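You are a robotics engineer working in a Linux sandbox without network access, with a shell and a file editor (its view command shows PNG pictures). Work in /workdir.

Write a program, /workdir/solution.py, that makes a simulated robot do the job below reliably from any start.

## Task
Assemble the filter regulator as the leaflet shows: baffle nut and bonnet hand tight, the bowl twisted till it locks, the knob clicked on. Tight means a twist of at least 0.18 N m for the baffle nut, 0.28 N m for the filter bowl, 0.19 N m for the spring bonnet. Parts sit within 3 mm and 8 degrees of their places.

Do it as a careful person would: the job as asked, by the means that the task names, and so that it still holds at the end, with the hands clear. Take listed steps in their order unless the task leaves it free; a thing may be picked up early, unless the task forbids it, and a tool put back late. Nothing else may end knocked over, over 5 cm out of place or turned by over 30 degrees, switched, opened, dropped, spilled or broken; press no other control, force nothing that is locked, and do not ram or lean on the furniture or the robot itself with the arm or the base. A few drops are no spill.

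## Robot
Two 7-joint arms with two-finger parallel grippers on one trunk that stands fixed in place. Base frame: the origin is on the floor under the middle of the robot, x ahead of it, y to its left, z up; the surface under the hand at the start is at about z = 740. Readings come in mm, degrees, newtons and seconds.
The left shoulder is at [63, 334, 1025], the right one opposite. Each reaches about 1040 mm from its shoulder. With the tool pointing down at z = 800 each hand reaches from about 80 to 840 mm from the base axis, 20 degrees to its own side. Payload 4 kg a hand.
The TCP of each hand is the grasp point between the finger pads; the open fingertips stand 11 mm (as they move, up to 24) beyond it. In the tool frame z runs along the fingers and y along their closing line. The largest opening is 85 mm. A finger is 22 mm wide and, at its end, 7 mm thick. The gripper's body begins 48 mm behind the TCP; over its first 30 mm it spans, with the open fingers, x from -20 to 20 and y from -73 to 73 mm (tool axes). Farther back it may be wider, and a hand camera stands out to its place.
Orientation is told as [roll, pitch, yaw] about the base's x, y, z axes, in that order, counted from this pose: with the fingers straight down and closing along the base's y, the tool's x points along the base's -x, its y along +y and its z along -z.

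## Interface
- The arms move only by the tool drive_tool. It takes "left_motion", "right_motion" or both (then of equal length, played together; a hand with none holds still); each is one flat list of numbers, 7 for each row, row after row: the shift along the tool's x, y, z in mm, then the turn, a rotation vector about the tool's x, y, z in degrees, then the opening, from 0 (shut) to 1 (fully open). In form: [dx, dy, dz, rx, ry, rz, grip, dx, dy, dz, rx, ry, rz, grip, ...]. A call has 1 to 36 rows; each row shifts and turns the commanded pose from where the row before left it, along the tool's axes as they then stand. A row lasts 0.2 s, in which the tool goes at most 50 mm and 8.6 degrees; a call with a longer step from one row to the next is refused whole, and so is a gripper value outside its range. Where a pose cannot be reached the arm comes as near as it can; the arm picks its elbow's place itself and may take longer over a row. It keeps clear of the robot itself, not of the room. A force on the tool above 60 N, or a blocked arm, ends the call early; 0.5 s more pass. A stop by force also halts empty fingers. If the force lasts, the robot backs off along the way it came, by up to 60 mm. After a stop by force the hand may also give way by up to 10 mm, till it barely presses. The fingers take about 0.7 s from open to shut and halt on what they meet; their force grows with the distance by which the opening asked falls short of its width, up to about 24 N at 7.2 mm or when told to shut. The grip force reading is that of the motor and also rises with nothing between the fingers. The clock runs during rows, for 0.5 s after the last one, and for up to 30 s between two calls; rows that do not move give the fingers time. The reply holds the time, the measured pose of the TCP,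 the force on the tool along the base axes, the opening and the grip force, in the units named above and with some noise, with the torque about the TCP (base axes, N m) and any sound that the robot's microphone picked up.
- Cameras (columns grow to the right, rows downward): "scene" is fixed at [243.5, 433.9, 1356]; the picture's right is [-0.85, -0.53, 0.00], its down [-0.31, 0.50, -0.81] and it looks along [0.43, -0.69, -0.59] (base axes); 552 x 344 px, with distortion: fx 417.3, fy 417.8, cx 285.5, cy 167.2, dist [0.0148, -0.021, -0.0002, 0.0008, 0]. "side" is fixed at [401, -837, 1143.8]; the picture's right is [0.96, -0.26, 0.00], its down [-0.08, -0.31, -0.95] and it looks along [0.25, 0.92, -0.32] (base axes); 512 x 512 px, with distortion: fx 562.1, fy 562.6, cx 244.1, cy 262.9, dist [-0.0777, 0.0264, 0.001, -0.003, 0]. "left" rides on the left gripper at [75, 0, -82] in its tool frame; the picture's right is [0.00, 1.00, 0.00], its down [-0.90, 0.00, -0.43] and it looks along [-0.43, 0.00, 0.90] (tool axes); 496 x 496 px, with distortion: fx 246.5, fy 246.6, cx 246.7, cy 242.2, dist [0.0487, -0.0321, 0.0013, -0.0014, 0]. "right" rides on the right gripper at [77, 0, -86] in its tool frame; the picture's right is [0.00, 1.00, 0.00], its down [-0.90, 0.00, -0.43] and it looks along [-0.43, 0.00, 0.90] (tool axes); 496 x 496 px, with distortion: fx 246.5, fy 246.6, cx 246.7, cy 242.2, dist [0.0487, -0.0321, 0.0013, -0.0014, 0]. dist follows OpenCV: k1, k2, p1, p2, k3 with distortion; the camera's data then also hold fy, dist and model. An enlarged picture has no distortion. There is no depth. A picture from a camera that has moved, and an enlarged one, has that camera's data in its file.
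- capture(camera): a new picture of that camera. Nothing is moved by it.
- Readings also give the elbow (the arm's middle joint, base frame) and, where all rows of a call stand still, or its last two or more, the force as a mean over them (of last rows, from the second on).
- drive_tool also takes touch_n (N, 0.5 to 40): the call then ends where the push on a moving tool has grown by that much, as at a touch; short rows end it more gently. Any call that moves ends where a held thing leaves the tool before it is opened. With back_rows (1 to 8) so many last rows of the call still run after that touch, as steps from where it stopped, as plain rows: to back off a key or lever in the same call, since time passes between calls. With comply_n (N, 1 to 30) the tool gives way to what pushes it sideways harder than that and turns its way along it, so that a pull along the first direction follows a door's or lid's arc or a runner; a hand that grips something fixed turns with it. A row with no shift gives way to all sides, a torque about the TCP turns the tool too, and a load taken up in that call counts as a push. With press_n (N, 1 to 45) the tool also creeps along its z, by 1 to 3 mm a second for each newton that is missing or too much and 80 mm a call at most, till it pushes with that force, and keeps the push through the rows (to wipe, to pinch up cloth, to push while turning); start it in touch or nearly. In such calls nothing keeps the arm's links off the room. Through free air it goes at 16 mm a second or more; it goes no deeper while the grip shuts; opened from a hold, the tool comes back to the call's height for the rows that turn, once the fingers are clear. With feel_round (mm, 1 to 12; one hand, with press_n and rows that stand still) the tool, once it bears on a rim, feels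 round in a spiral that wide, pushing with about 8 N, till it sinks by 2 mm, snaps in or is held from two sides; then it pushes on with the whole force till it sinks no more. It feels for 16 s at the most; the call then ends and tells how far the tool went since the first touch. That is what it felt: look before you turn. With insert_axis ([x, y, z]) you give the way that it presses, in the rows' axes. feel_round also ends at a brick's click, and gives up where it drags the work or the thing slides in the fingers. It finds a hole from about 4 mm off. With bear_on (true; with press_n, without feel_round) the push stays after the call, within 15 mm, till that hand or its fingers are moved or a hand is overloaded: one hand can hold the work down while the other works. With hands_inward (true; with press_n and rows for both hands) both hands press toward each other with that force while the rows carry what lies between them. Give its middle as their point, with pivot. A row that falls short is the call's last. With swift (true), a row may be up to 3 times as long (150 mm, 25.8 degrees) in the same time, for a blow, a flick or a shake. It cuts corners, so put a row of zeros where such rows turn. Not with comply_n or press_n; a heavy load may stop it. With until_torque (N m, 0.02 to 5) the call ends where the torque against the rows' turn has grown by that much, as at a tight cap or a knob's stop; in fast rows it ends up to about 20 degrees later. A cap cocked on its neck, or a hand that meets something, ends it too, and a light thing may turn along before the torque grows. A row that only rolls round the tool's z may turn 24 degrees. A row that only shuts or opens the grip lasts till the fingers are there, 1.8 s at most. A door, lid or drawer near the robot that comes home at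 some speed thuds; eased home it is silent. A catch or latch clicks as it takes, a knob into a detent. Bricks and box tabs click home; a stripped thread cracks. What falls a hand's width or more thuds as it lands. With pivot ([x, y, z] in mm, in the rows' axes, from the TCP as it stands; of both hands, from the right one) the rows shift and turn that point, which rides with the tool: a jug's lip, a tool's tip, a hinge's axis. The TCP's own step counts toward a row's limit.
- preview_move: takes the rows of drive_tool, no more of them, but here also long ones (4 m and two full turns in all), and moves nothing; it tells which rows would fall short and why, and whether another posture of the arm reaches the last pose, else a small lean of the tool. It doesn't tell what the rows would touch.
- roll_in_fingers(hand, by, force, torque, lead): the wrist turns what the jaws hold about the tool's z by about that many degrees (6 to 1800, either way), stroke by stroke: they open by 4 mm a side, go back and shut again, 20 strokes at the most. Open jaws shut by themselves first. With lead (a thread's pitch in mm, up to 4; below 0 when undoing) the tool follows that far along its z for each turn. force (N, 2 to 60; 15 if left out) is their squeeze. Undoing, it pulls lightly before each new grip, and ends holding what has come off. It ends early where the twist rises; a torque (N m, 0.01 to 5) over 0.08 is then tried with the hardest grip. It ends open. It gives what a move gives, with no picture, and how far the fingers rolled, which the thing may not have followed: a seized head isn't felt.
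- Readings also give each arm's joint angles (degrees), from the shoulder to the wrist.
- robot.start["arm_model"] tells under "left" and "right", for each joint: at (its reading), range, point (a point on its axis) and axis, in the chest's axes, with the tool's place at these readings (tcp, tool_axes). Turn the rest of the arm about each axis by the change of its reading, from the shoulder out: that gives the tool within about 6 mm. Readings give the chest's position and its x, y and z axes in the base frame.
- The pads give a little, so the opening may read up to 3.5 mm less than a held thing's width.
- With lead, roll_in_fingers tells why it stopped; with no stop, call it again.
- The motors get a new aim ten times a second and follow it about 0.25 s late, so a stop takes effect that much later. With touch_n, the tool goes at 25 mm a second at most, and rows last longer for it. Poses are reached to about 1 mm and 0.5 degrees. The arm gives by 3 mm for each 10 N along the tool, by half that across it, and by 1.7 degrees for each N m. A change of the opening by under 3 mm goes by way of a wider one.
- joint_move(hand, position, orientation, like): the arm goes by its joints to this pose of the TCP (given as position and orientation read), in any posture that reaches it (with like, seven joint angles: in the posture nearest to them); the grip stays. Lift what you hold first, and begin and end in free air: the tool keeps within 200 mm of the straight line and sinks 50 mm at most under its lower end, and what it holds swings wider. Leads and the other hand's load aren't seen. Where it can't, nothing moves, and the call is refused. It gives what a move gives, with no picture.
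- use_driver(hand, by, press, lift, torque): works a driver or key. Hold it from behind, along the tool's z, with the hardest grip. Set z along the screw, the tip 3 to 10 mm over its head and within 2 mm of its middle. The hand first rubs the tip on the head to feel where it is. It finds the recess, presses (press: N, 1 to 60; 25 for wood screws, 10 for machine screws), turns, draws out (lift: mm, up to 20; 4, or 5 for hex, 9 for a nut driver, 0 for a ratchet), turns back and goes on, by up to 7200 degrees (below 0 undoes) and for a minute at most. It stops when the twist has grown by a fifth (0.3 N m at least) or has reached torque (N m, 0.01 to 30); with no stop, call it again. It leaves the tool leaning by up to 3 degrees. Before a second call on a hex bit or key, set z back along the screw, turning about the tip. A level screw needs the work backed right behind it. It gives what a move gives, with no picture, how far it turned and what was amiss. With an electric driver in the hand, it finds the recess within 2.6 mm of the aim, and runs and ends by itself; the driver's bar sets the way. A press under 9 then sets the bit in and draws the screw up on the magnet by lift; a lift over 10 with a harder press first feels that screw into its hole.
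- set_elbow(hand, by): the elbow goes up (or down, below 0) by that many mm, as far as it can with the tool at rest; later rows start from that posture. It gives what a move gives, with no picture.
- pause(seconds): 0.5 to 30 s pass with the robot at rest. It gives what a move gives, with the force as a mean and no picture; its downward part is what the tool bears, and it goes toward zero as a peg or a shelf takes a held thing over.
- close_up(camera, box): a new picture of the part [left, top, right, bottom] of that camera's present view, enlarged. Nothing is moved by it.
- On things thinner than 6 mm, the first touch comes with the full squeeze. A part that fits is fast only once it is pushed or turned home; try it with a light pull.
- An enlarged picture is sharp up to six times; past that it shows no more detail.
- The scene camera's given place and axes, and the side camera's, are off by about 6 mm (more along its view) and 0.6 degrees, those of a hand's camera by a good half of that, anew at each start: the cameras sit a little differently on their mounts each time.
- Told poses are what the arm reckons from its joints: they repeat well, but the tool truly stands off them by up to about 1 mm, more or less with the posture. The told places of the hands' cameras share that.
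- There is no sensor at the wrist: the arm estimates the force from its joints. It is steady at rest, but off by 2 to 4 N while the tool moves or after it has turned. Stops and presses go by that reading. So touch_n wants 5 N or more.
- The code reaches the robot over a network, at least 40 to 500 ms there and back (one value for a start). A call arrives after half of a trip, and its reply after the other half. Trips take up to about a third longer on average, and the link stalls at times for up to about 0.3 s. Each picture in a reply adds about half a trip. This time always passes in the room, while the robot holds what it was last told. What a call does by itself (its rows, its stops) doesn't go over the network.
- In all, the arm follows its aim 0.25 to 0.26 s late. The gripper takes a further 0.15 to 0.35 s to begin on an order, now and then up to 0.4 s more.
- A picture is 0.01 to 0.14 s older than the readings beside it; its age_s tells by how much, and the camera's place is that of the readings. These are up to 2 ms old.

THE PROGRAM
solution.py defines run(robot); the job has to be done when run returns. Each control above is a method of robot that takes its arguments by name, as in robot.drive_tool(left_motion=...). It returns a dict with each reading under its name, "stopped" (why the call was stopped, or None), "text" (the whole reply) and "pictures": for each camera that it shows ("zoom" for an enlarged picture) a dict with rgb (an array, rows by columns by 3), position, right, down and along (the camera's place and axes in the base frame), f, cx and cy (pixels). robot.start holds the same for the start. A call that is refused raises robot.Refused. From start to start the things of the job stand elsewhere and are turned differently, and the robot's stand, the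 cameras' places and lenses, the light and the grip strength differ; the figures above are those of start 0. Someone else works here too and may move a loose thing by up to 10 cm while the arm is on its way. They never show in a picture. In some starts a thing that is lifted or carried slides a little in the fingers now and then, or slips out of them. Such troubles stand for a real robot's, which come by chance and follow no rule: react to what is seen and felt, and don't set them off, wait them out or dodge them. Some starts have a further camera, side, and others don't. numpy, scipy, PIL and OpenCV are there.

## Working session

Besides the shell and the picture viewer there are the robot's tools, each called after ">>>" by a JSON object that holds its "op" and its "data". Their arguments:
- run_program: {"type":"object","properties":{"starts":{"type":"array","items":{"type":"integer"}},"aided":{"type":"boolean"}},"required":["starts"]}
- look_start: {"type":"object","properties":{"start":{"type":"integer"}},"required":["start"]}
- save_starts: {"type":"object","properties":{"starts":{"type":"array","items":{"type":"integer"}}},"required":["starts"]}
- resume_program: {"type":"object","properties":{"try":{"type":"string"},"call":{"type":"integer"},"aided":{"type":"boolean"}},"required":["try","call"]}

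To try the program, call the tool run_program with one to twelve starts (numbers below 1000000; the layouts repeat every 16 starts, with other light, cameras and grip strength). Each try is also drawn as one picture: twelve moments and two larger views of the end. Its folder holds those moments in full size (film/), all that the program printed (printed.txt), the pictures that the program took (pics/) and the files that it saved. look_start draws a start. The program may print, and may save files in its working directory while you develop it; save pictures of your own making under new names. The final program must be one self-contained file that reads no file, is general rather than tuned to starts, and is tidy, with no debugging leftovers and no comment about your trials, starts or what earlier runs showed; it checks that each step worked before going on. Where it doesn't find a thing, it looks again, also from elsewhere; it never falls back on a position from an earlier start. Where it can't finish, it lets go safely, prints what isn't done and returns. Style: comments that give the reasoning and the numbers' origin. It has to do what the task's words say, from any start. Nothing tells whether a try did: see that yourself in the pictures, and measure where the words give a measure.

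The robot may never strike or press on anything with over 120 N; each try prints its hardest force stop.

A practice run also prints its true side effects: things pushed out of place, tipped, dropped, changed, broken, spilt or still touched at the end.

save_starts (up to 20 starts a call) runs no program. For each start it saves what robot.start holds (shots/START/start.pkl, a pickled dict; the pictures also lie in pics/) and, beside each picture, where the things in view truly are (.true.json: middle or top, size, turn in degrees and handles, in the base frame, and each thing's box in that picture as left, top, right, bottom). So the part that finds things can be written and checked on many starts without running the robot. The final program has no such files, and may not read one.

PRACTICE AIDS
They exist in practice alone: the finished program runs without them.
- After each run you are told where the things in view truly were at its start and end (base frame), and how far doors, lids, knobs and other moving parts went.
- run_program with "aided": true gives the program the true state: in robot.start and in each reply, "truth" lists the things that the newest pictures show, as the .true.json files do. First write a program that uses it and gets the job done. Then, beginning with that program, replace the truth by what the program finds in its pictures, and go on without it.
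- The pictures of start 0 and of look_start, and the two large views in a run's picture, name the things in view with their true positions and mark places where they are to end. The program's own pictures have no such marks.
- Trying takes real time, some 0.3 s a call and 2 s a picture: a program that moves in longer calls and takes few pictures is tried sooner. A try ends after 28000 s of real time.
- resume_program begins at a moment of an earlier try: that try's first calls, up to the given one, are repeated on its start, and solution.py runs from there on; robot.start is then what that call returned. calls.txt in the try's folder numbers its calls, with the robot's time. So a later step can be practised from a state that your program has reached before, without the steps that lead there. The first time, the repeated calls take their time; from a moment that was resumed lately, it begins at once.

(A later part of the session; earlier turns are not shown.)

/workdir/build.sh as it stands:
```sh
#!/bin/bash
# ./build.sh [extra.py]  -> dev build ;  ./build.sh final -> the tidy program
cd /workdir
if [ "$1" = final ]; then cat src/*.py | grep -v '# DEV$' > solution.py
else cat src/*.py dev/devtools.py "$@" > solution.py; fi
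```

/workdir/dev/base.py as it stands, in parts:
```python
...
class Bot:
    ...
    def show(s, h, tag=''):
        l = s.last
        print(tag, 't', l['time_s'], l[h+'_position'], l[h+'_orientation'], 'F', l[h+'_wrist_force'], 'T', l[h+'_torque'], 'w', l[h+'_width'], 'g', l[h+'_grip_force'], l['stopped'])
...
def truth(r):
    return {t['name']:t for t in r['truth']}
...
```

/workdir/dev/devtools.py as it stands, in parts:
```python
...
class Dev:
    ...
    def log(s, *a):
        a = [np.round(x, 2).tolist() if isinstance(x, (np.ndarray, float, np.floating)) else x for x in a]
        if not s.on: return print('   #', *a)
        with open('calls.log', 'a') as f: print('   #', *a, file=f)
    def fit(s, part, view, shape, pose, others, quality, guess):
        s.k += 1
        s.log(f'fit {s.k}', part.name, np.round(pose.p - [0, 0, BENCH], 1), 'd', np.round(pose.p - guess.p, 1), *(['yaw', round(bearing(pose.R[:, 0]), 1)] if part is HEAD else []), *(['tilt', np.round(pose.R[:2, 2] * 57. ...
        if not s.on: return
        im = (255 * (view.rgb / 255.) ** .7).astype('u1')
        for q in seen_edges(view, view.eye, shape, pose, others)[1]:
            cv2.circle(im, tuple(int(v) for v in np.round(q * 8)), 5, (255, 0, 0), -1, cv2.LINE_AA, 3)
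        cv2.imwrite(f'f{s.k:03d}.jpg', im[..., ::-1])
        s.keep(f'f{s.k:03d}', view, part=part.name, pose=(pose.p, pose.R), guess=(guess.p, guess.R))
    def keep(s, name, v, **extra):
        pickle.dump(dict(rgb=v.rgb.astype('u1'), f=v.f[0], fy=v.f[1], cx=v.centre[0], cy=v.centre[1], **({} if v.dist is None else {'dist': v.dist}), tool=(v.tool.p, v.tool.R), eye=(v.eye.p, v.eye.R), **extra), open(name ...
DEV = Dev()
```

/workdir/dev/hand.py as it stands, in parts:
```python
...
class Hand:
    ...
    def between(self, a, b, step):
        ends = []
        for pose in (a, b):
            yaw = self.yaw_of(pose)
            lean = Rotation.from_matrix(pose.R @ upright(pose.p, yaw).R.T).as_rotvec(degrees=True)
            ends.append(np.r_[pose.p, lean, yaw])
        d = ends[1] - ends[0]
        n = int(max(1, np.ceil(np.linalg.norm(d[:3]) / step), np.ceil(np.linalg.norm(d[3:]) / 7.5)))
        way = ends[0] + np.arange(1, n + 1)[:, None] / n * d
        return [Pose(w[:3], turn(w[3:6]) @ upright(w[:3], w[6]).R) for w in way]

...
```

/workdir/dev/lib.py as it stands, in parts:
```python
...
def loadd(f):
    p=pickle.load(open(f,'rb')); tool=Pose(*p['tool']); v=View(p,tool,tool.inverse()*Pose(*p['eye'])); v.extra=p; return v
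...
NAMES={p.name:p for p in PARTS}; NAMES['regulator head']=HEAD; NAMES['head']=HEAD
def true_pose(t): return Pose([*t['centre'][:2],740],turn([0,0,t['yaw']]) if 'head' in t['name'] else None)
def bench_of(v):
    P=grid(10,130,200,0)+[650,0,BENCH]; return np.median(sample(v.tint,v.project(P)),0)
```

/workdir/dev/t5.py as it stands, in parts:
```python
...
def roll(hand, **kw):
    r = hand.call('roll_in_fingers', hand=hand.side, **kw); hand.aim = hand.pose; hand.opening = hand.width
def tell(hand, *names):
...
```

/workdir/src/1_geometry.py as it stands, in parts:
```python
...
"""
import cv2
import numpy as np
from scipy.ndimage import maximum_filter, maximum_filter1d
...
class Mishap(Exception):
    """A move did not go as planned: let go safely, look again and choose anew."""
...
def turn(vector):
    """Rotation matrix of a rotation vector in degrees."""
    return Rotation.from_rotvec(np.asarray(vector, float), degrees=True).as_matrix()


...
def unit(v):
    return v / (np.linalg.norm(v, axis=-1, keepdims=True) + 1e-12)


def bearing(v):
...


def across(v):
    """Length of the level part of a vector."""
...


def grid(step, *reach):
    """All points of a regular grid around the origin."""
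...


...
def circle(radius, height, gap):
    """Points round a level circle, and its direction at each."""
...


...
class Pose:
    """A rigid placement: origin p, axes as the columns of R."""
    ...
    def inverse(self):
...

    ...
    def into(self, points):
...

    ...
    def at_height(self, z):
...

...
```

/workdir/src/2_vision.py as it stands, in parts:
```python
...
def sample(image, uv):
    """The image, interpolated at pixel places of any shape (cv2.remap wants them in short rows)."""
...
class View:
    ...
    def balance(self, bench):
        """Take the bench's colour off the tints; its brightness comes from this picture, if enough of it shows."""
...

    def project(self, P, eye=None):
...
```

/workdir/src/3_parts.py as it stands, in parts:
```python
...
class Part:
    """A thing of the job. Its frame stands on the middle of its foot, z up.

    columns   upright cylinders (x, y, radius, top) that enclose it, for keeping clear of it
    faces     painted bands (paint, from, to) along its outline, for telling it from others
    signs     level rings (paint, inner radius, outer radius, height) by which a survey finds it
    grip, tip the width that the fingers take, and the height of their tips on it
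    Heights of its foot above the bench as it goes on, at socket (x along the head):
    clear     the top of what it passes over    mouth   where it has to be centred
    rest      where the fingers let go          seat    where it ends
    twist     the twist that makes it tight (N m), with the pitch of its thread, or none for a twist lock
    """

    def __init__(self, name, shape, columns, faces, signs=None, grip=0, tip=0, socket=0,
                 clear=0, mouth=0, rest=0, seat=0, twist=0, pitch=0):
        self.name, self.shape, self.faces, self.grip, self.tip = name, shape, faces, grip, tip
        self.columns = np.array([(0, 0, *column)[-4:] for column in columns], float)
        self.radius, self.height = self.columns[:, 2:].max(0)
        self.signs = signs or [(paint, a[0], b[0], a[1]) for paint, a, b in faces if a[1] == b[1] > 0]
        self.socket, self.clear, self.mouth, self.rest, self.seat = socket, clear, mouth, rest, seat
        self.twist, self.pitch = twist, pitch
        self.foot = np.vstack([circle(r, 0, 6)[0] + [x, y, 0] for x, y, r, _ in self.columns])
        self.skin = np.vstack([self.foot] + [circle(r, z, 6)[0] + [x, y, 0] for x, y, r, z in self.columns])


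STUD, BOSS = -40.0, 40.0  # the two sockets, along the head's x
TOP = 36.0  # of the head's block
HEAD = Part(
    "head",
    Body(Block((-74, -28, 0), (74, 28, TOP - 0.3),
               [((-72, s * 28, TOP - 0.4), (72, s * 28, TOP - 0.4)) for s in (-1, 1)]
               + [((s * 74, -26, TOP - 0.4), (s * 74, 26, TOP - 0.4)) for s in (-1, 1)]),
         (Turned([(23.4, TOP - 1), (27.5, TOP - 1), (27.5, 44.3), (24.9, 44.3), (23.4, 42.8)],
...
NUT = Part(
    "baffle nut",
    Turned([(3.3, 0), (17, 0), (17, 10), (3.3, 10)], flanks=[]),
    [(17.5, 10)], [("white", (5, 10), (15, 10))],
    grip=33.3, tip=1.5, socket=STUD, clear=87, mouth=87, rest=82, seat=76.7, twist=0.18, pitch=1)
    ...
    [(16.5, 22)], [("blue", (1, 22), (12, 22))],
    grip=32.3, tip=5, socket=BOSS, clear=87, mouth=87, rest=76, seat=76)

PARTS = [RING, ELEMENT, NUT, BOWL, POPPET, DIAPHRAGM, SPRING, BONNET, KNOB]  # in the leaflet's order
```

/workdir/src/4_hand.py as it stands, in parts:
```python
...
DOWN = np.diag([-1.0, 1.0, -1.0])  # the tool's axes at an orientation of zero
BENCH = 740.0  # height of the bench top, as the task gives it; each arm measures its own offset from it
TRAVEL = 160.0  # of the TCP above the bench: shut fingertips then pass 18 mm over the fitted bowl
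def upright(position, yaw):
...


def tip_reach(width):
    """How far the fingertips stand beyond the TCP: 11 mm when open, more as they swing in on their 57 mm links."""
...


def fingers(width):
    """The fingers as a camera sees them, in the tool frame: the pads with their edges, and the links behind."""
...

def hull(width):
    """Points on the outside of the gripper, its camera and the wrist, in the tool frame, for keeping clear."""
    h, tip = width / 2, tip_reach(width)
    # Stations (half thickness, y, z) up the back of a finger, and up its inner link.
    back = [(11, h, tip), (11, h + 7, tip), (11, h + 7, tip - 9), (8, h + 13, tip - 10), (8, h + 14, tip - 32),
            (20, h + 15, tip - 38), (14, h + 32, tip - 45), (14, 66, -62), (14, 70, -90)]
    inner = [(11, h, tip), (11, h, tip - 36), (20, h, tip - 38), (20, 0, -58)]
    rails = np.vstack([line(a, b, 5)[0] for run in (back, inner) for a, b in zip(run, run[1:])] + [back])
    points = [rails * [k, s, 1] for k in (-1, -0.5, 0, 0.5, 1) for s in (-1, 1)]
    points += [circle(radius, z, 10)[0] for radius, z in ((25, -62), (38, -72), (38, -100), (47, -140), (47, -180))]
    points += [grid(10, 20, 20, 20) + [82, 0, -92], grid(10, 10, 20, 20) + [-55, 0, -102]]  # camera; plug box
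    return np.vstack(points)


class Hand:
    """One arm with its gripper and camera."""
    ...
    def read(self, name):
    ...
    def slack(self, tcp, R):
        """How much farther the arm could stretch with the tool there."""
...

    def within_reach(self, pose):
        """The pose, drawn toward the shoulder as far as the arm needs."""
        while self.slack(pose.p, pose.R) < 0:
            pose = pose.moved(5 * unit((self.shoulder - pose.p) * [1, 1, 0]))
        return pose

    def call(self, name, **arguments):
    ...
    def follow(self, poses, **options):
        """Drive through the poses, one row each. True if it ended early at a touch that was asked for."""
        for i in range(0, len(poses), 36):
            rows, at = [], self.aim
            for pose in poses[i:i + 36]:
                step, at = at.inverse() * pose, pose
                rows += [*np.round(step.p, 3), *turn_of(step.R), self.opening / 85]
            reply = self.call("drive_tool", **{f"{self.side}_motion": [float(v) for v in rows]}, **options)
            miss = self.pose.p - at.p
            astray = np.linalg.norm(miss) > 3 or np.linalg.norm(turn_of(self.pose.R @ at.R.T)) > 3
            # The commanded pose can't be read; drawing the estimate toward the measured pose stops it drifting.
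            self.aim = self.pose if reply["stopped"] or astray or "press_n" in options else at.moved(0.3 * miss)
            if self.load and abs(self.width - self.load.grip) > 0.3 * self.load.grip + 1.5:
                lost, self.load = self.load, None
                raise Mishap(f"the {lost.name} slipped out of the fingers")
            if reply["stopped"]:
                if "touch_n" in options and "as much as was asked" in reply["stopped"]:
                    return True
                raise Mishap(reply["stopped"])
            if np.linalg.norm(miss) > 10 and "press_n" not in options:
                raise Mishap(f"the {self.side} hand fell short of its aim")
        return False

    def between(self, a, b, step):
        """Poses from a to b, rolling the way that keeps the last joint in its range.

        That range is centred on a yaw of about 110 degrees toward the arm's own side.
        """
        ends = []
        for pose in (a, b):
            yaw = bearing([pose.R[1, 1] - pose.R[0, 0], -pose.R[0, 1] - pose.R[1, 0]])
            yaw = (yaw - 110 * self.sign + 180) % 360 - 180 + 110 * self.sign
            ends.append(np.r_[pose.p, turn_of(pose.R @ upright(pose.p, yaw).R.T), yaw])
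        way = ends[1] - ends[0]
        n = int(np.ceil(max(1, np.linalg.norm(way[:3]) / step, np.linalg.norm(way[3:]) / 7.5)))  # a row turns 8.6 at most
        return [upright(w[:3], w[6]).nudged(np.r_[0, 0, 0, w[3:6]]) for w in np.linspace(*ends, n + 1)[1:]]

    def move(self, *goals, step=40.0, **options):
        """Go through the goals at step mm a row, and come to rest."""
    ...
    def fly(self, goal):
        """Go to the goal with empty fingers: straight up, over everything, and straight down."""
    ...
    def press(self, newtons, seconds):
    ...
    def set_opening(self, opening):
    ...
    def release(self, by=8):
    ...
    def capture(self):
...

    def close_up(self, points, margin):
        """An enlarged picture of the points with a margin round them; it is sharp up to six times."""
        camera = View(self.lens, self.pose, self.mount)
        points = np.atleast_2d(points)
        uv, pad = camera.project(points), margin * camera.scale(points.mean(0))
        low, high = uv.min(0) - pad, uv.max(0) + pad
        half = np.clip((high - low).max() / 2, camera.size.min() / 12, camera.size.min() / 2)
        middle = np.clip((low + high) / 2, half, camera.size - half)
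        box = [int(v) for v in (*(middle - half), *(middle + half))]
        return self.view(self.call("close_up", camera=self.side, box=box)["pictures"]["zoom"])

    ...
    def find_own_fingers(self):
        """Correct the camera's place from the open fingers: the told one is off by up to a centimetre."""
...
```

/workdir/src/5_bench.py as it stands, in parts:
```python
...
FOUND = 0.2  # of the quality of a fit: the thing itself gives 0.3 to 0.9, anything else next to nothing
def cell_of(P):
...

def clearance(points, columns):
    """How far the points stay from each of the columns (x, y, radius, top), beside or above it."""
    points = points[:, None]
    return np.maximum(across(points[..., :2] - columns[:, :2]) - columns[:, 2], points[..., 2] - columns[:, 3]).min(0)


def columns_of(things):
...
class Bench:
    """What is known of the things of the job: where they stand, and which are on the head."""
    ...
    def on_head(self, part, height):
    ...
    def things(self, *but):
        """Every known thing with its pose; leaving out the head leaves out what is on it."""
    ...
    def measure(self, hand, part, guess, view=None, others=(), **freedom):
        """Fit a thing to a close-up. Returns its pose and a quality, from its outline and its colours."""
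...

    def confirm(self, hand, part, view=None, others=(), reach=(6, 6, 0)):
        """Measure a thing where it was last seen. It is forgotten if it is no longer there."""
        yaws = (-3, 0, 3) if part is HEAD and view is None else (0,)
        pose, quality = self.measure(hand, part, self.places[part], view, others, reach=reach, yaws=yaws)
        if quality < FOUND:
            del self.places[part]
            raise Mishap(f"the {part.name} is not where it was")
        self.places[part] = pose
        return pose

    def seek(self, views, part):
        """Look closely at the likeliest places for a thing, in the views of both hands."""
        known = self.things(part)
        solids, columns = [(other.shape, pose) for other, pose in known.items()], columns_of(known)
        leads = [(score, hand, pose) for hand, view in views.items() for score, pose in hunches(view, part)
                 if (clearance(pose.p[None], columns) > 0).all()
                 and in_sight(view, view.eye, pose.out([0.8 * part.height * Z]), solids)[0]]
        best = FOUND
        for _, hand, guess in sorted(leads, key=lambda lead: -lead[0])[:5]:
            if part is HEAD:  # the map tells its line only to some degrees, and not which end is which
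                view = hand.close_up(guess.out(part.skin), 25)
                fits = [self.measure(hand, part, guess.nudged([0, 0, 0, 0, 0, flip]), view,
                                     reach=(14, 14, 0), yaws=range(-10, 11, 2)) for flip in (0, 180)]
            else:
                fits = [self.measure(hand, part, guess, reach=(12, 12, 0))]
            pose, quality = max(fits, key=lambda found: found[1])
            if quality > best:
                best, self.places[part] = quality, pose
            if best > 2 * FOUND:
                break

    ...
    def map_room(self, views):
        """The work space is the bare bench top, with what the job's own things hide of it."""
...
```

```bash
cd /workdir && cat > src/6_plan.py <<'E'
# ---------------------------------------------------------------- choosing grips and places

def gripping(part, place, R, along=0.0):
    """The tool's pose, with axes R, that holds a part standing at that place (along: off its middle)."""
    lean = round(R[2, 0], 2)
    # A leaning pad takes the part 4 mm toward its low corner, and that corner (7 mm on) keeps the tips' height.
    on_tip = np.array([-4 * np.sign(lean), 0, tip_reach(part.grip)])
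    return Pose(place.out([along, 0, part.tip + 7 * abs(lean)]) - R @ on_tip, R)


def spread(part):
    """The opening with which the fingers go over a part: 6 mm a side covers the error of a close look."""
    return part.grip + 12


def holding(head, part):
    """The tool's pose that holds the head while the part is twisted.

    It takes the far end and leans 45 degrees outward, which leaves the other hand free to turn all round.
    """
    end = -np.sign(part.socket)
    outward = end * head.R[:, 0]
    return Pose(head.out([64 * end, 0, 26]), turn(45 * np.cross(Z, outward)) @ upright(head.p, bearing(outward)).R)


class Grip:
    """A way to take a part (and to put it down at goal), with its gap to the nearest thing, and its cost."""

    def __init__(self, bench, hand, part, place, yaw, lean, along=0.0, goal=None):
        self.hand, self.lean, self.along = hand, lean, along
        self.tool = gripping(part, place, upright(place.p, yaw).R @ turn(-lean * Y), along)
        tools = [self.tool] + ([goal * place.inverse() * self.tool] if goal else [])
        self.gap, self.nearest, self.cost = 8.0, None, np.inf  # more room than 8 mm is no gain
        yaws = [hand.yaw_of(tool) * hand.sign for tool in tools]
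        if min(yaws) < -40 or max(yaws) > 280 or not all(hand.reaches(tool.p, tool.R) for tool in tools):
            return
        points = hull(spread(part))
        obstacles = [(other, tool.out(points), columns_of({other: pose}))
                     for other, pose in bench.things(part).items() for tool in tools if across(pose.p - tool.p) < 240]
        if part is HEAD:  # the fingers must also pass what stands on it
            own = columns_of({other: pose for other, pose in bench.things().items() if other in (HEAD, *bench.fitted)})
            obstacles.append((HEAD, self.tool.out(points), own[own[:, 3] > BENCH + TOP + 1]))
        for other, points, columns in obstacles:
            gap = clearance(points[points[:, 2] < columns[:, 3].max() + 8], columns).min()
            if gap < self.gap:
                self.gap, self.nearest = gap, other
        # Room counts most, then an upright tool, then the nearer arm and little rolling.
        self.cost = (-10 * self.gap + 2 * abs(lean) + along + 0.05 * across(place.p - hand.shoulder)
                     + 0.1 * np.abs(np.diff([0] + yaws)).sum())


def best_grip(bench, hands, part, place, leans=(0,), goal=None):
    """The cheapest grip, or None if the part is out of reach."""
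    if part is HEAD:  # across its block; with the bowl on, the fingers stay 7 mm farther from that end
        ways = [(bearing(place.R[:, 0]) + flip, side * lean, along)
                for flip in (0, 180) for lean in leans for side in (1, -1) for along in (0, 7)]
        grips = [Grip(bench, hand, part, place, *way, goal) for hand in hands for way in ways]
    else:
        grips = [Grip(bench, hand, part, place, hand.sign * yaw, lean)
                 for hand in hands for yaw in range(-40, 271, 10) for lean in leans if not lean or yaw <= 90]
    return min((grip for grip in grips if grip.cost < np.inf), key=lambda grip: grip.cost, default=None)


def crowding(part, local, twists):
    """The gap between a loose part, at places in the head's frame, and the room that the work on the head takes.

    That is the head with a margin, the hand that moves it, and the hand that holds it for the earlier twists.
    """
    head = Pose()
    points = [grid(4, 88, 32, 0), gripping(HEAD, head, DOWN).out(hull(spread(HEAD)))]
    points += [holding(head, other).out(hull(80)) for other in twists if PARTS.index(other) < PARTS.index(part)]
    points = np.vstack(points)
    return cKDTree(points[points[:, 2] < part.height + 8, :2]).query(local[..., :2])[0] - part.radius


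def choose_site(bench, hands, todo):
    """Where the head should stand for the rest of the job, and the loose parts that are in the way there.

    The choice takes the fewest moves. Its present place competes with narrower margins, so that it stays put.
    """
    head, twists = bench.places[HEAD], [part for part in todo if part.twist]
    sites = grid(10, 150, 200, 30) + [600, 0, 90]
    sites = np.vstack([[*head.p[:2], bearing(head.R[:, 0])], sites, sites + [0, 0, 180]])
    moved = np.arange(len(sites)) > 0
    ex = np.stack([np.cos(np.radians(sites[:, 2])), np.sin(np.radians(sites[:, 2])), 0 * moved], 1)
    ey, middle = np.cross(Z, ex), np.c_[sites[:, :2], np.full(len(sites), BENCH)]

    feet = middle[:, None] + HEAD.foot[::8, :1] * ex[:, None] + HEAD.foot[::8, 1:2] * ey[:, None]
    usable = ~moved | (bench.open[cell_of(middle)] & (bench.room[cell_of(feet)].min(1) > 12))
    served = {socket: np.array([hand.reaches(middle + socket * ex, DOWN, 15 * moved) for hand in hands])
              for socket in (STUD, BOSS)}
    for part in todo:
        usable &= served[part.socket].any(0)
    for part in twists:  # with the head across the robot, each arm works at its own end and they never cross
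        usable &= np.where(part.socket * ex[:, 1] > 0, *served[part.socket]) & (abs(ex[:, 1]) > np.cos(np.radians(36)))

    cost = moved * (3.5 if bench.fitted else 1.5) + across(middle - head.p) / 2000 + 0.3 * abs(ex[:, 0])
    cost += 0.1 * (1 - ex @ head.R[:, 0])
    blocks = {}
    for part, place in bench.places.items():
        if part is not HEAD and place.p[2] < BENCH + 5:
            local = np.stack([((place.p - middle) * axis).sum(1) for axis in (ex, ey)], 1)
            gap = crowding(part, local, twists)
            blocks[part] = gap < np.where(moved, 10, 2 if twists else -np.inf)
            takers = np.array([hand.reaches(place.p, DOWN) for hand in hands])
            cost += (blocks[part] | ~served[part.socket][takers].any(0)) + 0.02 * np.clip(25 - gap, 0, 15)
    if not usable.any():
        raise Mishap("there is no place for the head that both hands reach")
    best = np.argmin(np.where(usable, cost, np.inf))
    site = Pose(middle[best], turn(sites[best, 2] * Z)) if best else head
    return site, [part for part in blocks if blocks[part][best]]


def choose_spot(bench, hands, hand, part, tool, site, todo):
    """The nearest roomy spot for a part that the hand holds at that tool pose, as a shift across the bench.

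    From there an upright hand should be able to take it straight to the head, once that stands at its site.
    """
    shifts = grid(10, 300, 400, 0)
    spots = (tool * hand.held).at_height(BENCH).p + shifts
    gap = clearance(spots, columns_of(bench.things(part)), axis=1) - part.radius
    usable = bench.open[cell_of(spots)] & hand.reaches(tool.p + shifts, tool.R) & (gap > 12)
    cost = across(shifts) + 10 * np.clip(40 - gap, 0, None)
    if site:
        gap = crowding(part, site.into(spots), [other for other in todo if other.twist])
        takers = [other for other in hands if other.reaches(site.out(part.socket * X), DOWN)]
        cost += 1000 * (gap < 20) + 1000 * ~np.any([other.reaches(spots, DOWN, 15) for other in takers], 0)
    points, columns = tool.out(hull(spread(part))), columns_of(bench.things(part))
    for i in np.argsort(np.where(usable, cost, np.inf))[:usable.sum()]:
        if (clearance(points + shifts[i], columns) > 6).all():
            return shifts[i]
    raise Mishap(f"there is no room to put the {part.name} down")


E
cat > src/7_job.py <<'E'
# ---------------------------------------------------------------- the job

# From the first places the two cameras together see the whole bench; the others look behind tall things.
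LOOKOUTS = [(630, 170, 1030), (540, 260, 1030), (680, 300, 1000), (560, 130, 960)]
PARKED = (440, 420, 1020)
PATIENCE = 14  # mishaps before giving up


class Job:
    def __init__(self, robot):
        readings = dict(robot.start)
        self.hands = [Hand(robot, side, readings) for side in ("left", "right")]
        self.bench = Bench()
        self.todo = list(PARTS)  # a twisted part stays on this list till it is tight
        self.site = None

    # ---- looking

    def survey(self):
        """Find the head and every loose part, from other places too if something that is needed doesn't show."""
        loads = [hand.load for hand in self.hands]
        wanted = [part for part in (HEAD, *self.todo) if part not in (*self.bench.fitted, *loads)]
        for x, y, z in LOOKOUTS:
            for hand in sorted(self.hands, key=lambda hand: hand.sign * hand.aim.p[1]):  # the inner one makes way
                hand.opening = hand.opening if hand.load else 85.0
                hand.fly(hand.within_reach(upright([x, hand.sign * y, z], 0)))
            for hand in self.hands:
                if not hand.calibrated and not hand.load:
                    hand.find_own_fingers()
            self.bench.survey({hand: hand.look_at_bench() for hand in self.hands}, wanted)
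            if all(part in self.bench.places for part in wanted):
                return

    def take_turn(self, hand):
        """The other hand gets out of the way."""
        for other in self.hands:
            if other is not hand:
                other.fly(upright(np.multiply(PARKED, [1, other.sign, 1]), 0))

    def level_camera(self, hand):
        """Find the camera's tilt on its mount, which puts the head elsewhere as the hand sinks toward it.

        Half a degree would shift the stud's tip by half the nut's play. The head also gives the bench's height.
        """
        self.take_turn(hand)
        head, views = self.bench.places[HEAD], []
        high = hand.within_reach(upright(head.p + 250 * Z, 0))
        for goal in (high, high.moved(-110 * Z)):
            hand.move(goal)
            views.append(hand.close_up(head.out(HEAD.skin), 12))
        mount = hand.mount
        for _ in range(2):
            fits = [self.bench.measure(hand, HEAD, head, view, reach=(4, 4, 3), lift=3, yaws=(-1, 1)) for view in views]
            if min(quality for _, quality in fits) < 1.5 * FOUND:
                del self.bench.places[HEAD]
                raise Mishap("the head is not where it was")
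            (far, _), (head, _) = fits
            travel = views[1].tool.p - views[0].tool.p
            tilt = np.degrees(np.cross(unit(travel + far.p - head.p), unit(travel)))
            mount = Pose(R=turn(tilt @ hand.pose.R)) * mount  # about the fingers, whose place in the picture is known
            for view in views:
                view.eye = view.tool * mount
            DEV.log("level", hand.side, tilt, head.p[2])  # DEV
        rise = (BENCH - head.p[2]) * Z
        hand.mount, hand.offset, hand.aim, hand.levelled = mount, hand.offset + rise, hand.aim.moved(rise), True

    def measure_load(self, hand, view):
        """A part never sits quite where it was aimed at, and it may have slid since."""
        part = hand.load
        guess = view.tool * hand.held
        pose, quality = self.bench.measure(hand, part, guess, view, reach=(3, 3, 3), lift=2, tilt=1)
        if quality < FOUND:
            raise Mishap(f"the {part.name} does not show where the fingers should hold it")
        hand.held = view.tool.inverse() * pose

    # ---- moving things

    def close_on(self, hand, part, tool):
        """Sink round the part to that pose of the tool and grip it."""
        hand.move(tool.at_height(hand.aim.p[2]))
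        if hand.move(tool, step=5, touch_n=8):
            raise Mishap(f"the fingers met something beside the {part.name}")
        hand.set_opening(0)
        if not hand.holds(part):
            raise Mishap(f"the fingers closed on {hand.width:.0f} mm, not on the {part.name}")

    def pick(self, part, grip):
        hand = grip.hand
        self.take_turn(hand)
        hand.opening = spread(part)
        hand.fly(grip.tool.moved((part.height - part.tip + 15) * Z))
        place = self.bench.confirm(hand, part, turned=part is HEAD)
        self.close_on(hand, part, gripping(part, place, grip.tool.R, grip.along))
        hand.load, hand.held = part, hand.pose.inverse() * place
        hand.held.p[1] = 0  # the fingers have centred it
        del self.bench.places[part]
        hand.shift(12 * Z, step=6)

    def carry(self, hand, goal):
        """Take the load to that pose of the tool, 15 mm over whatever comes within 20 mm of it or the gripper."""
        path = [hand.aim] + hand.between(hand.aim.at_height(goal.p[2]), goal, 15)
        points = np.vstack([hull(hand.width), hand.held.out(hand.load.foot)])
        columns, heights = columns_of(self.bench.things(hand.load)), []
        for pose in path:
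            P = pose.at_height(0).out(points)[:, None]
            near = across(P[..., :2] - columns[:, :2]) < columns[:, 2] + 20
            heights.append(np.max(columns[:, 3] + 15 - P[..., 2], where=near, initial=BENCH + 15 - P[..., 2].min()))
        # Rising begins two steps early and sinking ends as late, since the arm cuts corners.
        hand.move(*[pose.at_height(z) for pose, z in zip(path, maximum_filter1d(heights, 5))], goal, step=22)

    def put_down(self, hand, place):
        """Stand the load at that place, feeling for the bench."""
        part, goal = hand.load, place * hand.held.inverse()
        self.carry(hand, goal.moved(12 * Z))
        hand.move(goal.moved(-2 * Z), step=2, touch_n=6)
        self.bench.places[part] = Pose((hand.pose * hand.held).at_height(BENCH).p, place.R)
        hand.release(12)
        hand.shift((part.height - part.tip + 10) * Z, step=15)

    def put_aside(self, hand):
        part = hand.load
        place = Pose((hand.aim * hand.held).at_height(BENCH).p)
        hand.held = Pose(hand.held.p, hand.aim.R.T)  # it is round, so its yaw is of no account
        tool = place * hand.held.inverse()
        self.put_down(hand, place.moved(choose_spot(self.bench, self.hands, hand, part, tool, self.site, self.todo)))

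    def shift_part(self, part, goal=None, depth=0):
        """Move the head to its goal, or a part to a better spot; if it is hemmed in, its neighbour goes first."""
        grip = best_grip(self.bench, self.hands, part, self.bench.places[part], (0, 8, 15, 22, 30), goal)
        if grip is None:
            raise Mishap(f"the {part.name} is out of reach")
        if grip.gap < 2 and grip.nearest is not HEAD and grip.nearest in self.bench.places and depth < 2:
            return self.shift_part(grip.nearest, depth=depth + 1)
        DEV.log("shift", part.name, grip.hand.side, "lean", grip.lean, "gap", grip.gap)  # DEV
        self.pick(part, grip)
        if goal:
            self.put_down(grip.hand, goal)
        else:
            self.put_aside(grip.hand)

    # ---- assembling

    def line_up(self, hand, part):
        """Measure the load and the head in one picture, so that the camera's errors cancel."""
        load, head = hand.pose * hand.held, self.bench.places[HEAD]
        view = hand.close_up(np.vstack([load.out(part.skin), head.out(circle(28, TOP, 6)[0] + part.socket * X)]), 6)
        self.measure_load(hand, view)
        self.bench.confirm(hand, HEAD, view)

    def lower(self, hand, part, height, gain=1.0, **options):
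        """Take the load's foot to that height over its socket; gain is the share of the sideways error mended."""
        error = self.bench.on_head(part, height).p - (hand.pose * hand.held).p
        DEV.log("error", error)  # DEV
        return hand.shift(error * [gain, gain, 1], **options)

    def foot_height(self, hand):
        return (hand.pose * hand.held).p[2] - BENCH

    def insert(self, hand, part):
        """From above its socket, lower the load to where it is let go. False if it catches on the way."""
        self.line_up(hand, part)
        if self.foot_height(hand) > part.mouth + 14:
            self.lower(hand, part, part.clear + 4)
            if self.lower(hand, part, part.mouth + 7, 0.5, step=5, touch_n=6):
                return False
            self.line_up(hand, part)
        for gap in (5, 3.5, 2):  # the joints stick by some tenths of a mm, so the aim is mended while they move
            self.lower(hand, part, part.mouth + gap, 0.8)
        if not part.twist and part.rest > part.seat:  # it drops the last bit
            self.lower(hand, part, part.rest, 0.5, step=3, touch_n=6)
        else:
            if part.mouth < part.rest + 8 or not self.lower(hand, part, part.rest + 4, 0.5, step=3, touch_n=6):
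                self.lower(hand, part, part.rest - 3, 0.3, step=1.5, touch_n=6)
        if self.foot_height(hand) > part.rest + 1 or part.snap:
            hand.heard = ""
            hand.press(part.snap or 6, 2.0)
        DEV.log("foot at", self.foot_height(hand), hand.heard)  # DEV
        return self.foot_height(hand) < part.rest + 2

    def set_on(self, part, grip):
        hand = grip.hand
        self.pick(part, grip)
        others = Bench()
        others.places = {other: pose for other, pose in self.bench.things().items()
                         if other is not HEAD and (other in self.bench.places or other.socket != part.socket)}
        R = best_grip(others, [hand], part, self.bench.on_head(part, part.rest)).tool.R
        self.carry(hand, Pose(self.bench.on_head(part, part.clear + 10).p - R @ hand.held.p, R))
        for _ in range(3):
            if self.insert(hand, part):
                break
            self.lower(hand, part, max(self.foot_height(hand), part.mouth) + 7, 0, step=5)
        else:
            raise Mishap(f"the {part.name} does not go on")
        hand.release(min(8, 0.7 * part.grip))  # the poppet's fingers have little room in the boss
        hand.shift((part.seat + part.height + 15 - part.rest - part.tip) * Z if part.rest < part.seat + part.height
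                   else 20 * Z, step=10)
        hand.set_opening(spread(part) + 10)
        self.inspect(hand, part, part.rest if part.twist else part.seat)
        if not part.twist:
            self.todo.remove(part)

    def inspect(self, hand, part, height):
        """Check that the part sits in its socket at that height, and return its pose."""
        self.bench.fitted[part] = height
        seat = self.bench.on_head(part, height)
        view = hand.close_up(np.vstack([seat.out(part.skin), seat.at_height(BENCH + TOP).out(circle(28, 0, 6)[0])]), 6)
        del self.bench.fitted[part]
        self.bench.confirm(hand, HEAD, view, [(part.shape, seat)])
        seat = self.bench.on_head(part, height)
        pose, quality = self.bench.measure(hand, part, seat, view, reach=(3, 3, 0))
        if quality < FOUND or across(pose.p - seat.p) > 2.5:
            raise Mishap(f"the {part.name} is not seated")
        self.bench.fitted[part] = height
        return pose

    def wind(self, hand, part, least):
        """Turn the part in small steps, by least degrees or more, till it resists well; returns the twist.

        The torque reading has a bias of some 0.1 N m that changes with the way the wrist last turned.
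        So it is read with open fingers just before and just after, both times following a clockwise turn.
        """
        hand.twist(10, 5)
        before = peak = hand.torque
        hand.set_opening(0)
        step = 4 if part.pitch else 8  # a seated thread stiffens by 0.03 N m a degree
        for turned in range(step, least + 13 * step, step):
            hand.twist(step, 4, **({} if part.pitch else {"press_n": 6}))
            peak = max(peak, hand.torque)
            if turned >= least and hand.torque - before > 1.6 * part.twist:
                break
        hand.release()
        return peak - max(before, hand.torque)

    def tighten(self, part):
        head = self.bench.places[HEAD]
        worker, holder = self.hands if part.socket * head.R[1, 0] > 0 else self.hands[::-1]
        self.take_turn(holder)
        holder.opening = 80.0
        hold = holding(head, part)
        holder.fly(hold * Pose(-70 * Z))
        hold = holding(self.bench.confirm(holder, HEAD), part)
        holder.move(hold * Pose(-60 * Z))
        if holder.move(hold, step=5, touch_n=10):
            raise Mishap("the holding hand met something")
        holder.set_opening(0)
        if not holder.holds(HEAD):
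            raise Mishap("the holding hand missed the head")

        # Clockwise lowers the yaw, so the worker starts high in its range and has 200 degrees to go.
        yaw = 200 if worker.sign > 0 else 0
        height = self.bench.fitted[part]
        worker.opening = spread(part) + 10
        worker.fly(upright(self.bench.on_head(part, height + part.height + 30).p, yaw))
        place = self.inspect(worker, part, height)
        worker.opening = spread(part)
        # The nut sinks as it turns, and the element below is narrower, so the fingers take it lower down.
        self.close_on(worker, part, gripping(part, place.moved(-4 * Z * (part is NUT)), worker.aim.R))
        worker.press(6, 1.0)
        if part.pitch:
            worker.twist(200, 10, press_n=6, until_torque=1.5 * part.twist)  # till the thread has caught
            worker.release()
            worker.twist(-100, 20)
            self.run_down(worker, part)
        else:
            worker.release()
        for attempt in range(4):
            worker.move(upright(worker.aim.p, yaw if attempt or part.pitch else worker.yaw_of(worker.aim)))
            twist = self.wind(worker, part, 0 if part.pitch or attempt else 104)  # the lock takes a quarter turn
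            DEV.log("twist", twist)  # DEV
            if twist > 1.25 * part.twist:
                break
        else:
            raise Mishap(f"the {part.name} does not get tight")
        worker.shift((part.height - part.tip + 20) * Z, step=10)
        self.inspect(worker, part, part.seat)
        self.todo.remove(part)
        print(f"The {part.name} is tight: {twist:.2f} N m measured, {part.twist} asked.")
        self.withdraw(worker, holder)

    def run_down(self, hand, part):
        """Spin the part down its thread till it resists."""
        for _ in range(int((part.rest - part.seat) / part.pitch / 2) + 2):  # two turns a call, and a call to spare
            reply = hand.call("roll_in_fingers", hand=hand.side, by=720, lead=float(part.pitch),
                              torque=1.4 * part.twist, force=20)
            hand.aim, hand.opening = hand.pose, hand.width
            if reply["stopped"]:
                self.bench.fitted[part] = part.seat
                return
        raise Mishap(f"the thread of the {part.name} does not catch")

    # ---- the whole

    def withdraw(self, *hands):
        """Let go of the head and back out of the work; a load stays in the fingers."""
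        for hand in sorted(hands, key=lambda hand: hand.aim.R[2, 2]):  # an upright hand before a leaning one
            for _ in range(3):
                try:
                    if hand.aim.p[2] < BENCH + TRAVEL - 5:
                        if not hand.load and hand.opening < hand.width:
                            hand.release(20 if hand.width > 50 else 8)
                        if hand.aim.R[2, 2] > -0.8:
                            hand.move(hand.aim * Pose(-60 * Z), step=15)
                        hand.move(hand.within_reach(hand.aim.at_height(BENCH + TRAVEL)), step=15)
                    break
                except Mishap as mishap:
                    print(f"While backing off, {mishap}.")

    def next_move(self):
        """Look, and do the one thing that is due."""
        self.survey()
        for hand in self.hands:
            if hand.load:
                self.take_turn(hand)
                return self.put_aside(hand)
        part = self.todo[0]
        for needed in (HEAD, part):
            if needed not in (*self.bench.places, *self.bench.fitted):
                raise Mishap(f"the {needed.name} is nowhere to be seen")
        self.site, in_the_way = choose_site(self.bench, self.hands, self.todo)
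        DEV.log("site", self.site.p, bearing(self.site.R[:, 0]), [p.name for p in in_the_way])  # DEV
        if in_the_way:
            return self.shift_part(in_the_way[0])
        if self.site is not self.bench.places[HEAD]:
            return self.shift_part(HEAD, self.site)
        for hand in self.hands:
            if not hand.levelled:
                self.level_camera(hand)
        if part in self.bench.fitted:
            return self.tighten(part)
        socket = self.bench.on_head(part, 0).p
        grip = best_grip(self.bench, [hand for hand in self.hands if hand.reaches(socket, DOWN)],
                         part, self.bench.places[part])
        if grip is None or grip.gap < 2:
            return self.shift_part(part)
        DEV.log("set on", part.name, grip.hand.side, "gap", grip.gap)  # DEV
        self.set_on(part, grip)

    def work(self):
        mishaps = 0
        for _ in range(80):  # a job takes some twenty moves
            if not self.todo or mishaps > PATIENCE:
                break
            try:
                self.next_move()
            except Mishap as mishap:
                print(f"Looking again: {mishap}.")
                DEV.log("MISHAP", str(mishap))  # DEV
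                mishaps += 1
                self.withdraw(*self.hands)
        self.finish()

    def finish(self):
        self.withdraw(*self.hands)
        for hand in self.hands:
            try:
                if hand.load:
                    self.put_aside(hand)
                hand.opening = 85.0
                hand.fly(upright(np.multiply(PARKED, [1, hand.sign, 1]), 0))
            except Mishap as mishap:
                print(f"The {hand.side} hand could not be parked: {mishap}.")
        print("Not done: " + ", ".join(part.name for part in self.todo) + "." if self.todo
              else "The filter regulator is assembled.")


def run(robot):
    Job(robot).work()
E
python3 - <<'E'
p='/workdir/src/4_hand.py'; s=open(p).read()
s=s.replace('''    def within_reach(self, pose):''','''    def reaches(self, tcp, R, margin=0):
        """Whether the tool gets over that place at its travelling height."""
        return self.slack(tcp * [1, 1, 0] + (BENCH + TRAVEL) * Z, R) >= margin

    def yaw_of(self, pose):
        """The yaw as the last joint counts it, whose range is centred about 110 degrees toward the arm's side."""
        yaw = bearing([pose.R[1, 1] - pose.R[0, 0], -pose.R[0, 1] - pose.R[1, 0]])
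        return (yaw - 110 * self.sign + 180) % 360 - 180 + 110 * self.sign

    def holds(self, part):
        """The pads give by up to 3.5 mm, and the swirl ring's vanes make its width vary."""
        return abs(self.width - part.grip) < 0.15 * part.grip + 2

    def within_reach(self, pose):''')
s=s.replace('''            if self.load and abs(self.width - self.load.grip) > 0.3 * self.load.grip + 1.5:''','''            if self.load and not self.holds(self.load):''')
s=s.replace('''        """Poses from a to b, rolling the way that keeps the last joint in its range.

        That range is centred on a yaw of about 110 degrees toward the arm's own side.
        """
''','''        """Poses from a to b, rolling the way that keeps the last joint in its range."""
''')
s=s.replace('''            yaw = bearing([pose.R[1, 1] - pose.R[0, 0], -pose.R[0, 1] - pose.R[1, 0]])
            yaw = (yaw - 110 * self.sign + 180) % 360 - 180 + 110 * self.sign
            ends''','''            yaw = self.yaw_of(pose)
            ends''')
s=s.replace('''                if "touch_n" in options and "as much as was asked" in reply["stopped"]:''','''                if "until_torque" in options or "touch_n" in options and "as much as was asked" in reply["stopped"]:''')
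s=s.replace('''    def close_up(self, points, margin):''','''    def look_at_bench(self):
        """A whole picture; the first also gives the bench's colour, which fills most of the stretch ahead."""
        view = self.capture()
        if self.bench is None:
            self.bench = np.median(sample(view.tint, view.project(grid(10, 130, 200, 0) + [650, 0, BENCH])), 0)
            view.balance(self.bench)
        DEV.keep(f"v{DEV.n:04d}", view, bench=self.bench)  # DEV
        return view

    def close_up(self, points, margin):''')
s=s.replace('''def hull(width):''','''@lru_cache
def hull(width):''')
open(p,'w').write(s)
p='/workdir/src/1_geometry.py'; s=open(p).read()
s=s.replace('import cv2\n','from functools import lru_cache\n\nimport cv2\n')
open(p,'w').write(s)
p='/workdir/src/5_bench.py'; s=open(p).read()
s=s.replace('''def clearance(points, columns):
    """How far the points stay from each of the columns (x, y, radius, top), beside or above it."""
    points = points[:, None]
    return np.maximum(across(points[..., :2] - columns[:, :2]) - columns[:, 2], points[..., 2] - columns[:, 3]).min(0)
''','''def clearance(points, columns):
    """How far each point stays from the columns (x, y, radius, top), beside or above them."""
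    points = points[:, None]
    gaps = np.maximum(across(points[..., :2] - columns[:, :2]) - columns[:, 2], points[..., 2] - columns[:, 3])
    return gaps.min(1, initial=999)
''')
s=s.replace("if (clearance(pose.p[None], columns) > 0).all()","if clearance(pose.p[None], columns)[0] > 0")
s=s.replace('''    def confirm(self, hand, part, view=None, others=(), reach=(6, 6, 0)):''','''    def confirm(self, hand, part, view=None, others=()):''')
s=s.replace("view, others, reach=reach, yaws=yaws)","view, others, reach=(6, 6, 0), yaws=yaws)")
open(p,'w').write(s)
p='/workdir/src/6_plan.py'; s=open(p).read()
s=s.replace("columns).min()\n","columns).min(initial=999)\n").replace(", axis=1) - part.radius",") - part.radius")
open(p,'w').write(s)
p='/workdir/src/7_job.py'; s=open(p).read()
s=s.replace("self.bench.confirm(hand, part, turned=part is HEAD)","self.bench.confirm(hand, part)")
s=s.replace('''        hand.shift((part.seat + part.height + 15 - part.rest - part.tip) * Z if part.rest < part.seat + part.height
                   else 20 * Z, step=10)
''','''        hand.shift((part.height - part.tip + 15) * Z, step=10)
''')
open(p,'w').write(s)
p='/workdir/src/3_parts.py'; s=open(p).read()
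s=s.replace("seat=0, twist=0, pitch=0):","seat=0, twist=0, pitch=0, snap=0):").replace("self.twist, self.pitch = twist, pitch","self.twist, self.pitch, self.snap = twist, pitch, snap")
s=s.replace("rest=76, seat=76)","rest=76, seat=76, snap=14)")
s=s.replace('''or none for a twist lock
''','''or none for a twist lock
    snap      the push that clicks it on (N)
''')
open(p,'w').write(s)
E
cat > dev/p1.py <<'E'
# offline planner check on the true layouts
exec(open('/workdir/dev/lib.py').read())
import json
class R: pass
def layout(n):
    T={}
    for f in glob.glob(f'shots/{n}/pics/*.true.json'):
        d=json.load(open(f))
        for t in (d if isinstance(d,list) else d.get('things',[])): T[t['name']]=t
    return T
for d in sorted(glob.glob('runs/014_*')):
    n=int(d.split('start')[1]); T=pickle.load(open(d+'/truth.pkl','rb')); V=[loadd(d+f'/d00{k}.pkl') for k in (1,2)]
    for v in V: v.balance(bench_of(v))
    r=R(); r.start=pickle.load(open(f'shots/{n}/start.pkl','rb')); job=Job(r); b=job.bench
    b.places={NAMES[k]:true_pose(t) for k,t in T.items() if k in NAMES}; b.map_room(V)
    out=[]; t0=time.time()
    for it in range(30):
        if not job.todo: break
        part=job.todo[0]
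        site,way=choose_site(b,job.hands,job.todo)
        def shift(p,goal=None,depth=0):
            g=best_grip(b,job.hands,p,b.places[p],(0,8,15,22,30),goal)
            if g.gap<2 and g.nearest is not HEAD and g.nearest in b.places and depth<2: return shift(g.nearest,depth=depth+1)
            if goal: b.places[p]=goal
            else:
                g.hand.held=g.tool.inverse()*b.places[p]; b.places[p]=b.places[p].moved(choose_spot(b,job.hands,g.hand,p,g.tool,site,job.todo))
            out.append(f"[{p.name.split()[-1]} {g.hand.side[0]} lean{g.lean} yaw{g.hand.yaw_of(g.tool):.0f} gap{g.gap:.0f} ->{b.places[p].p[:2].round()}{bearing(b.places[p].R[:,0]):.0f}]")
        if way: shift(way[0]); continue
        if site is not b.places[HEAD]: shift(HEAD,site); continue
        g=best_grip(b,[h for h in job.hands if h.reaches(b.on_head(part,0).p,DOWN)],part,b.places[part])
        if g is None or g.gap<2: shift(part); continue
        del b.places[part]
        others=Bench(); others.places={o:p for o,p in b.things().items() if o is not HEAD and (o in b.places or o.socket!=part.socket)}
        g2=best_grip(others,[g.hand],part,b.on_head(part,part.rest))
        out.append(f"{part.name.split()[-1][:4]}:{g.hand.side[0]}{g.hand.yaw_of(g.tool):.0f}/{g.gap:.0f}>{g.hand.yaw_of(g2.tool):.0f}/{g2.gap:.0f}")
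        b.fitted[part]=part.seat; job.todo.pop(0)
    print(n,round(time.time()-t0,1),' '.join(out))
E
python3 dev/p1.py
```

```text
0 1.1 [element l lean8 yaw0 gap8 ->[ 575. -114.]0] [head r lean8 yaw-108 gap8 ->[660.  30.]-100] ring:l0/8>0/8 elem:l0/8>0/8 nut:l0/8>0/8 bowl:l0/8>0/8 popp:r-70/8>30/8 diap:r0/8>30/8 spri:r0/8>30/8 bonn:r0/8>0/8 knob:r0/8>0/8
1 1.1 [head r lean8 yaw-21 gap8 ->[ 520. -200.]-90] ring:r0/8>0/8 elem:l0/8>0/8 nut:l0/8>0/8 bowl:l0/8>0/8 popp:r-40/8>40/8 diap:r0/8>40/8 spri:r0/8>40/8 [bonnet r lean8 yaw0 gap8 ->[692. -96.]0] bonn:r0/8>0/8 knob:r0/8>0/8
10 0.9 [head l lean-15 yaw101 gap3 ->[500. 200.]-90] ring:l0/8>0/8 elem:l0/8>0/8 nut:l-20/8>0/8 bowl:l0/8>0/8 popp:l0/8>-40/8 diap:r0/8>40/8 spri:r0/8>40/8 bonn:r0/8>0/8 knob:r0/8>0/8
12 1.2 [head r lean8 yaw5 gap8 ->[580. -40.]120] ring:l30/8>0/8 elem:l0/8>0/8 nut:l0/8>0/8 bowl:r0/8>0/8 popp:l0/8>-10/8 [diaphragm r lean15 yaw0 gap8 ->[ 729. -253.]0] diap:r0/8>-10/8 spri:r0/8>-10/8 bonn:r0/8>0/8 [knob l lean8 yaw0 gap8 ->[697. 104.]0] knob:l0/8>0/8
3 1.2 [head l lean-8 yaw116 gap8 ->[660. -10.]-90] ring:l0/8>0/8 elem:l0/8>0/8 [nut r lean15 yaw0 gap8 ->[572. -34.]0] nut:l0/8>0/8 bowl:l0/8>0/8 popp:r0/8>40/8 [diaphragm l lean0 yaw0 gap8 ->[578. 100.]0] diap:r0/8>40/8 [spring r lean8 yaw0 gap8 ->[ 729. -252.]0] spri:r0/8>40/8 bonn:r0/8>0/8 knob:r0/8>0/8
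5 1.1 [bonnet r lean0 yaw0 gap8 ->[ 605. -194.]0] ring:l0/8>0/8 elem:l0/8>0/8 nut:l0/8>0/8 bowl:l0/8>0/8 [poppet l lean15 yaw-10 gap8 ->[579. 102.]0] popp:r0/8>-30/8 diap:r0/8>-30/8 spri:r0/8>-30/8 bonn:r0/8>0/8 knob:r0/8>0/8
7 1.2 [head r lean-8 yaw-107 gap8 ->[500.  40.]90] ring:r0/8>0/8 elem:l0/8>0/8 nut:l0/8>0/8 bowl:r0/8>0/8 [poppet l lean15 yaw0 gap8 ->[684.  70.]0] popp:l0/8>-40/8 diap:l0/8>-40/8 [spring l lean15 yaw0 gap8 ->[693.  92.]0] spri:l0/8>-40/8 bonn:r0/8>0/8 knob:r0/8>0/8
8 1.2 [head l lean0 yaw18 gap8 ->[610. 100.]-90] [ring l lean8 yaw0 gap8 ->[719. 173.]0] ring:l0/8>0/8 elem:l0/8>0/8 nut:l0/8>0/8 bowl:l0/8>0/8 popp:l0/8>-40/8 diap:r0/8>40/8 spri:l20/5>-40/8 bonn:r0/8>0/8 knob:r0/8>0/8
```

```bash
cd /workdir && python3 - <<'E'
p='src/6_plan.py'; s=open(p).read()
s=s.replace("grid(10, 150, 200, 30) + [600, 0, 90]","grid(10, 150, 160, 30) + [600, 0, 90]")
s=s.replace("cost += 0.1 * (1 - ex @ head.R[:, 0])","cost += 0.1 * (1 - ex @ head.R[:, 0]) + abs(middle[:, 1]) / 500")
open(p,'w').write(s)
p='dev/devtools.py'; s=open(p).read()
s=s.replace("'q', float(quality))","'q', float(quality), *s.true(part, pose))")
s=s.replace("    def keep(","""    def true(s, part, pose):
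        t = s.truth.get('regulator head' if part is HEAD else part.name)
        return [] if not t else ['| true-fit', np.round(np.r_[t['centre'][:2], t['foot_top_z'][0]] - pose.p, 1), *(['TILT', t['tilt']] if t['tilt'] > 1 else []), *([t['yaw']] if part is HEAD else [])]
    def keep(""")
open(p,'w').write(s)
E
./build.sh
```

```text
(no output)
```

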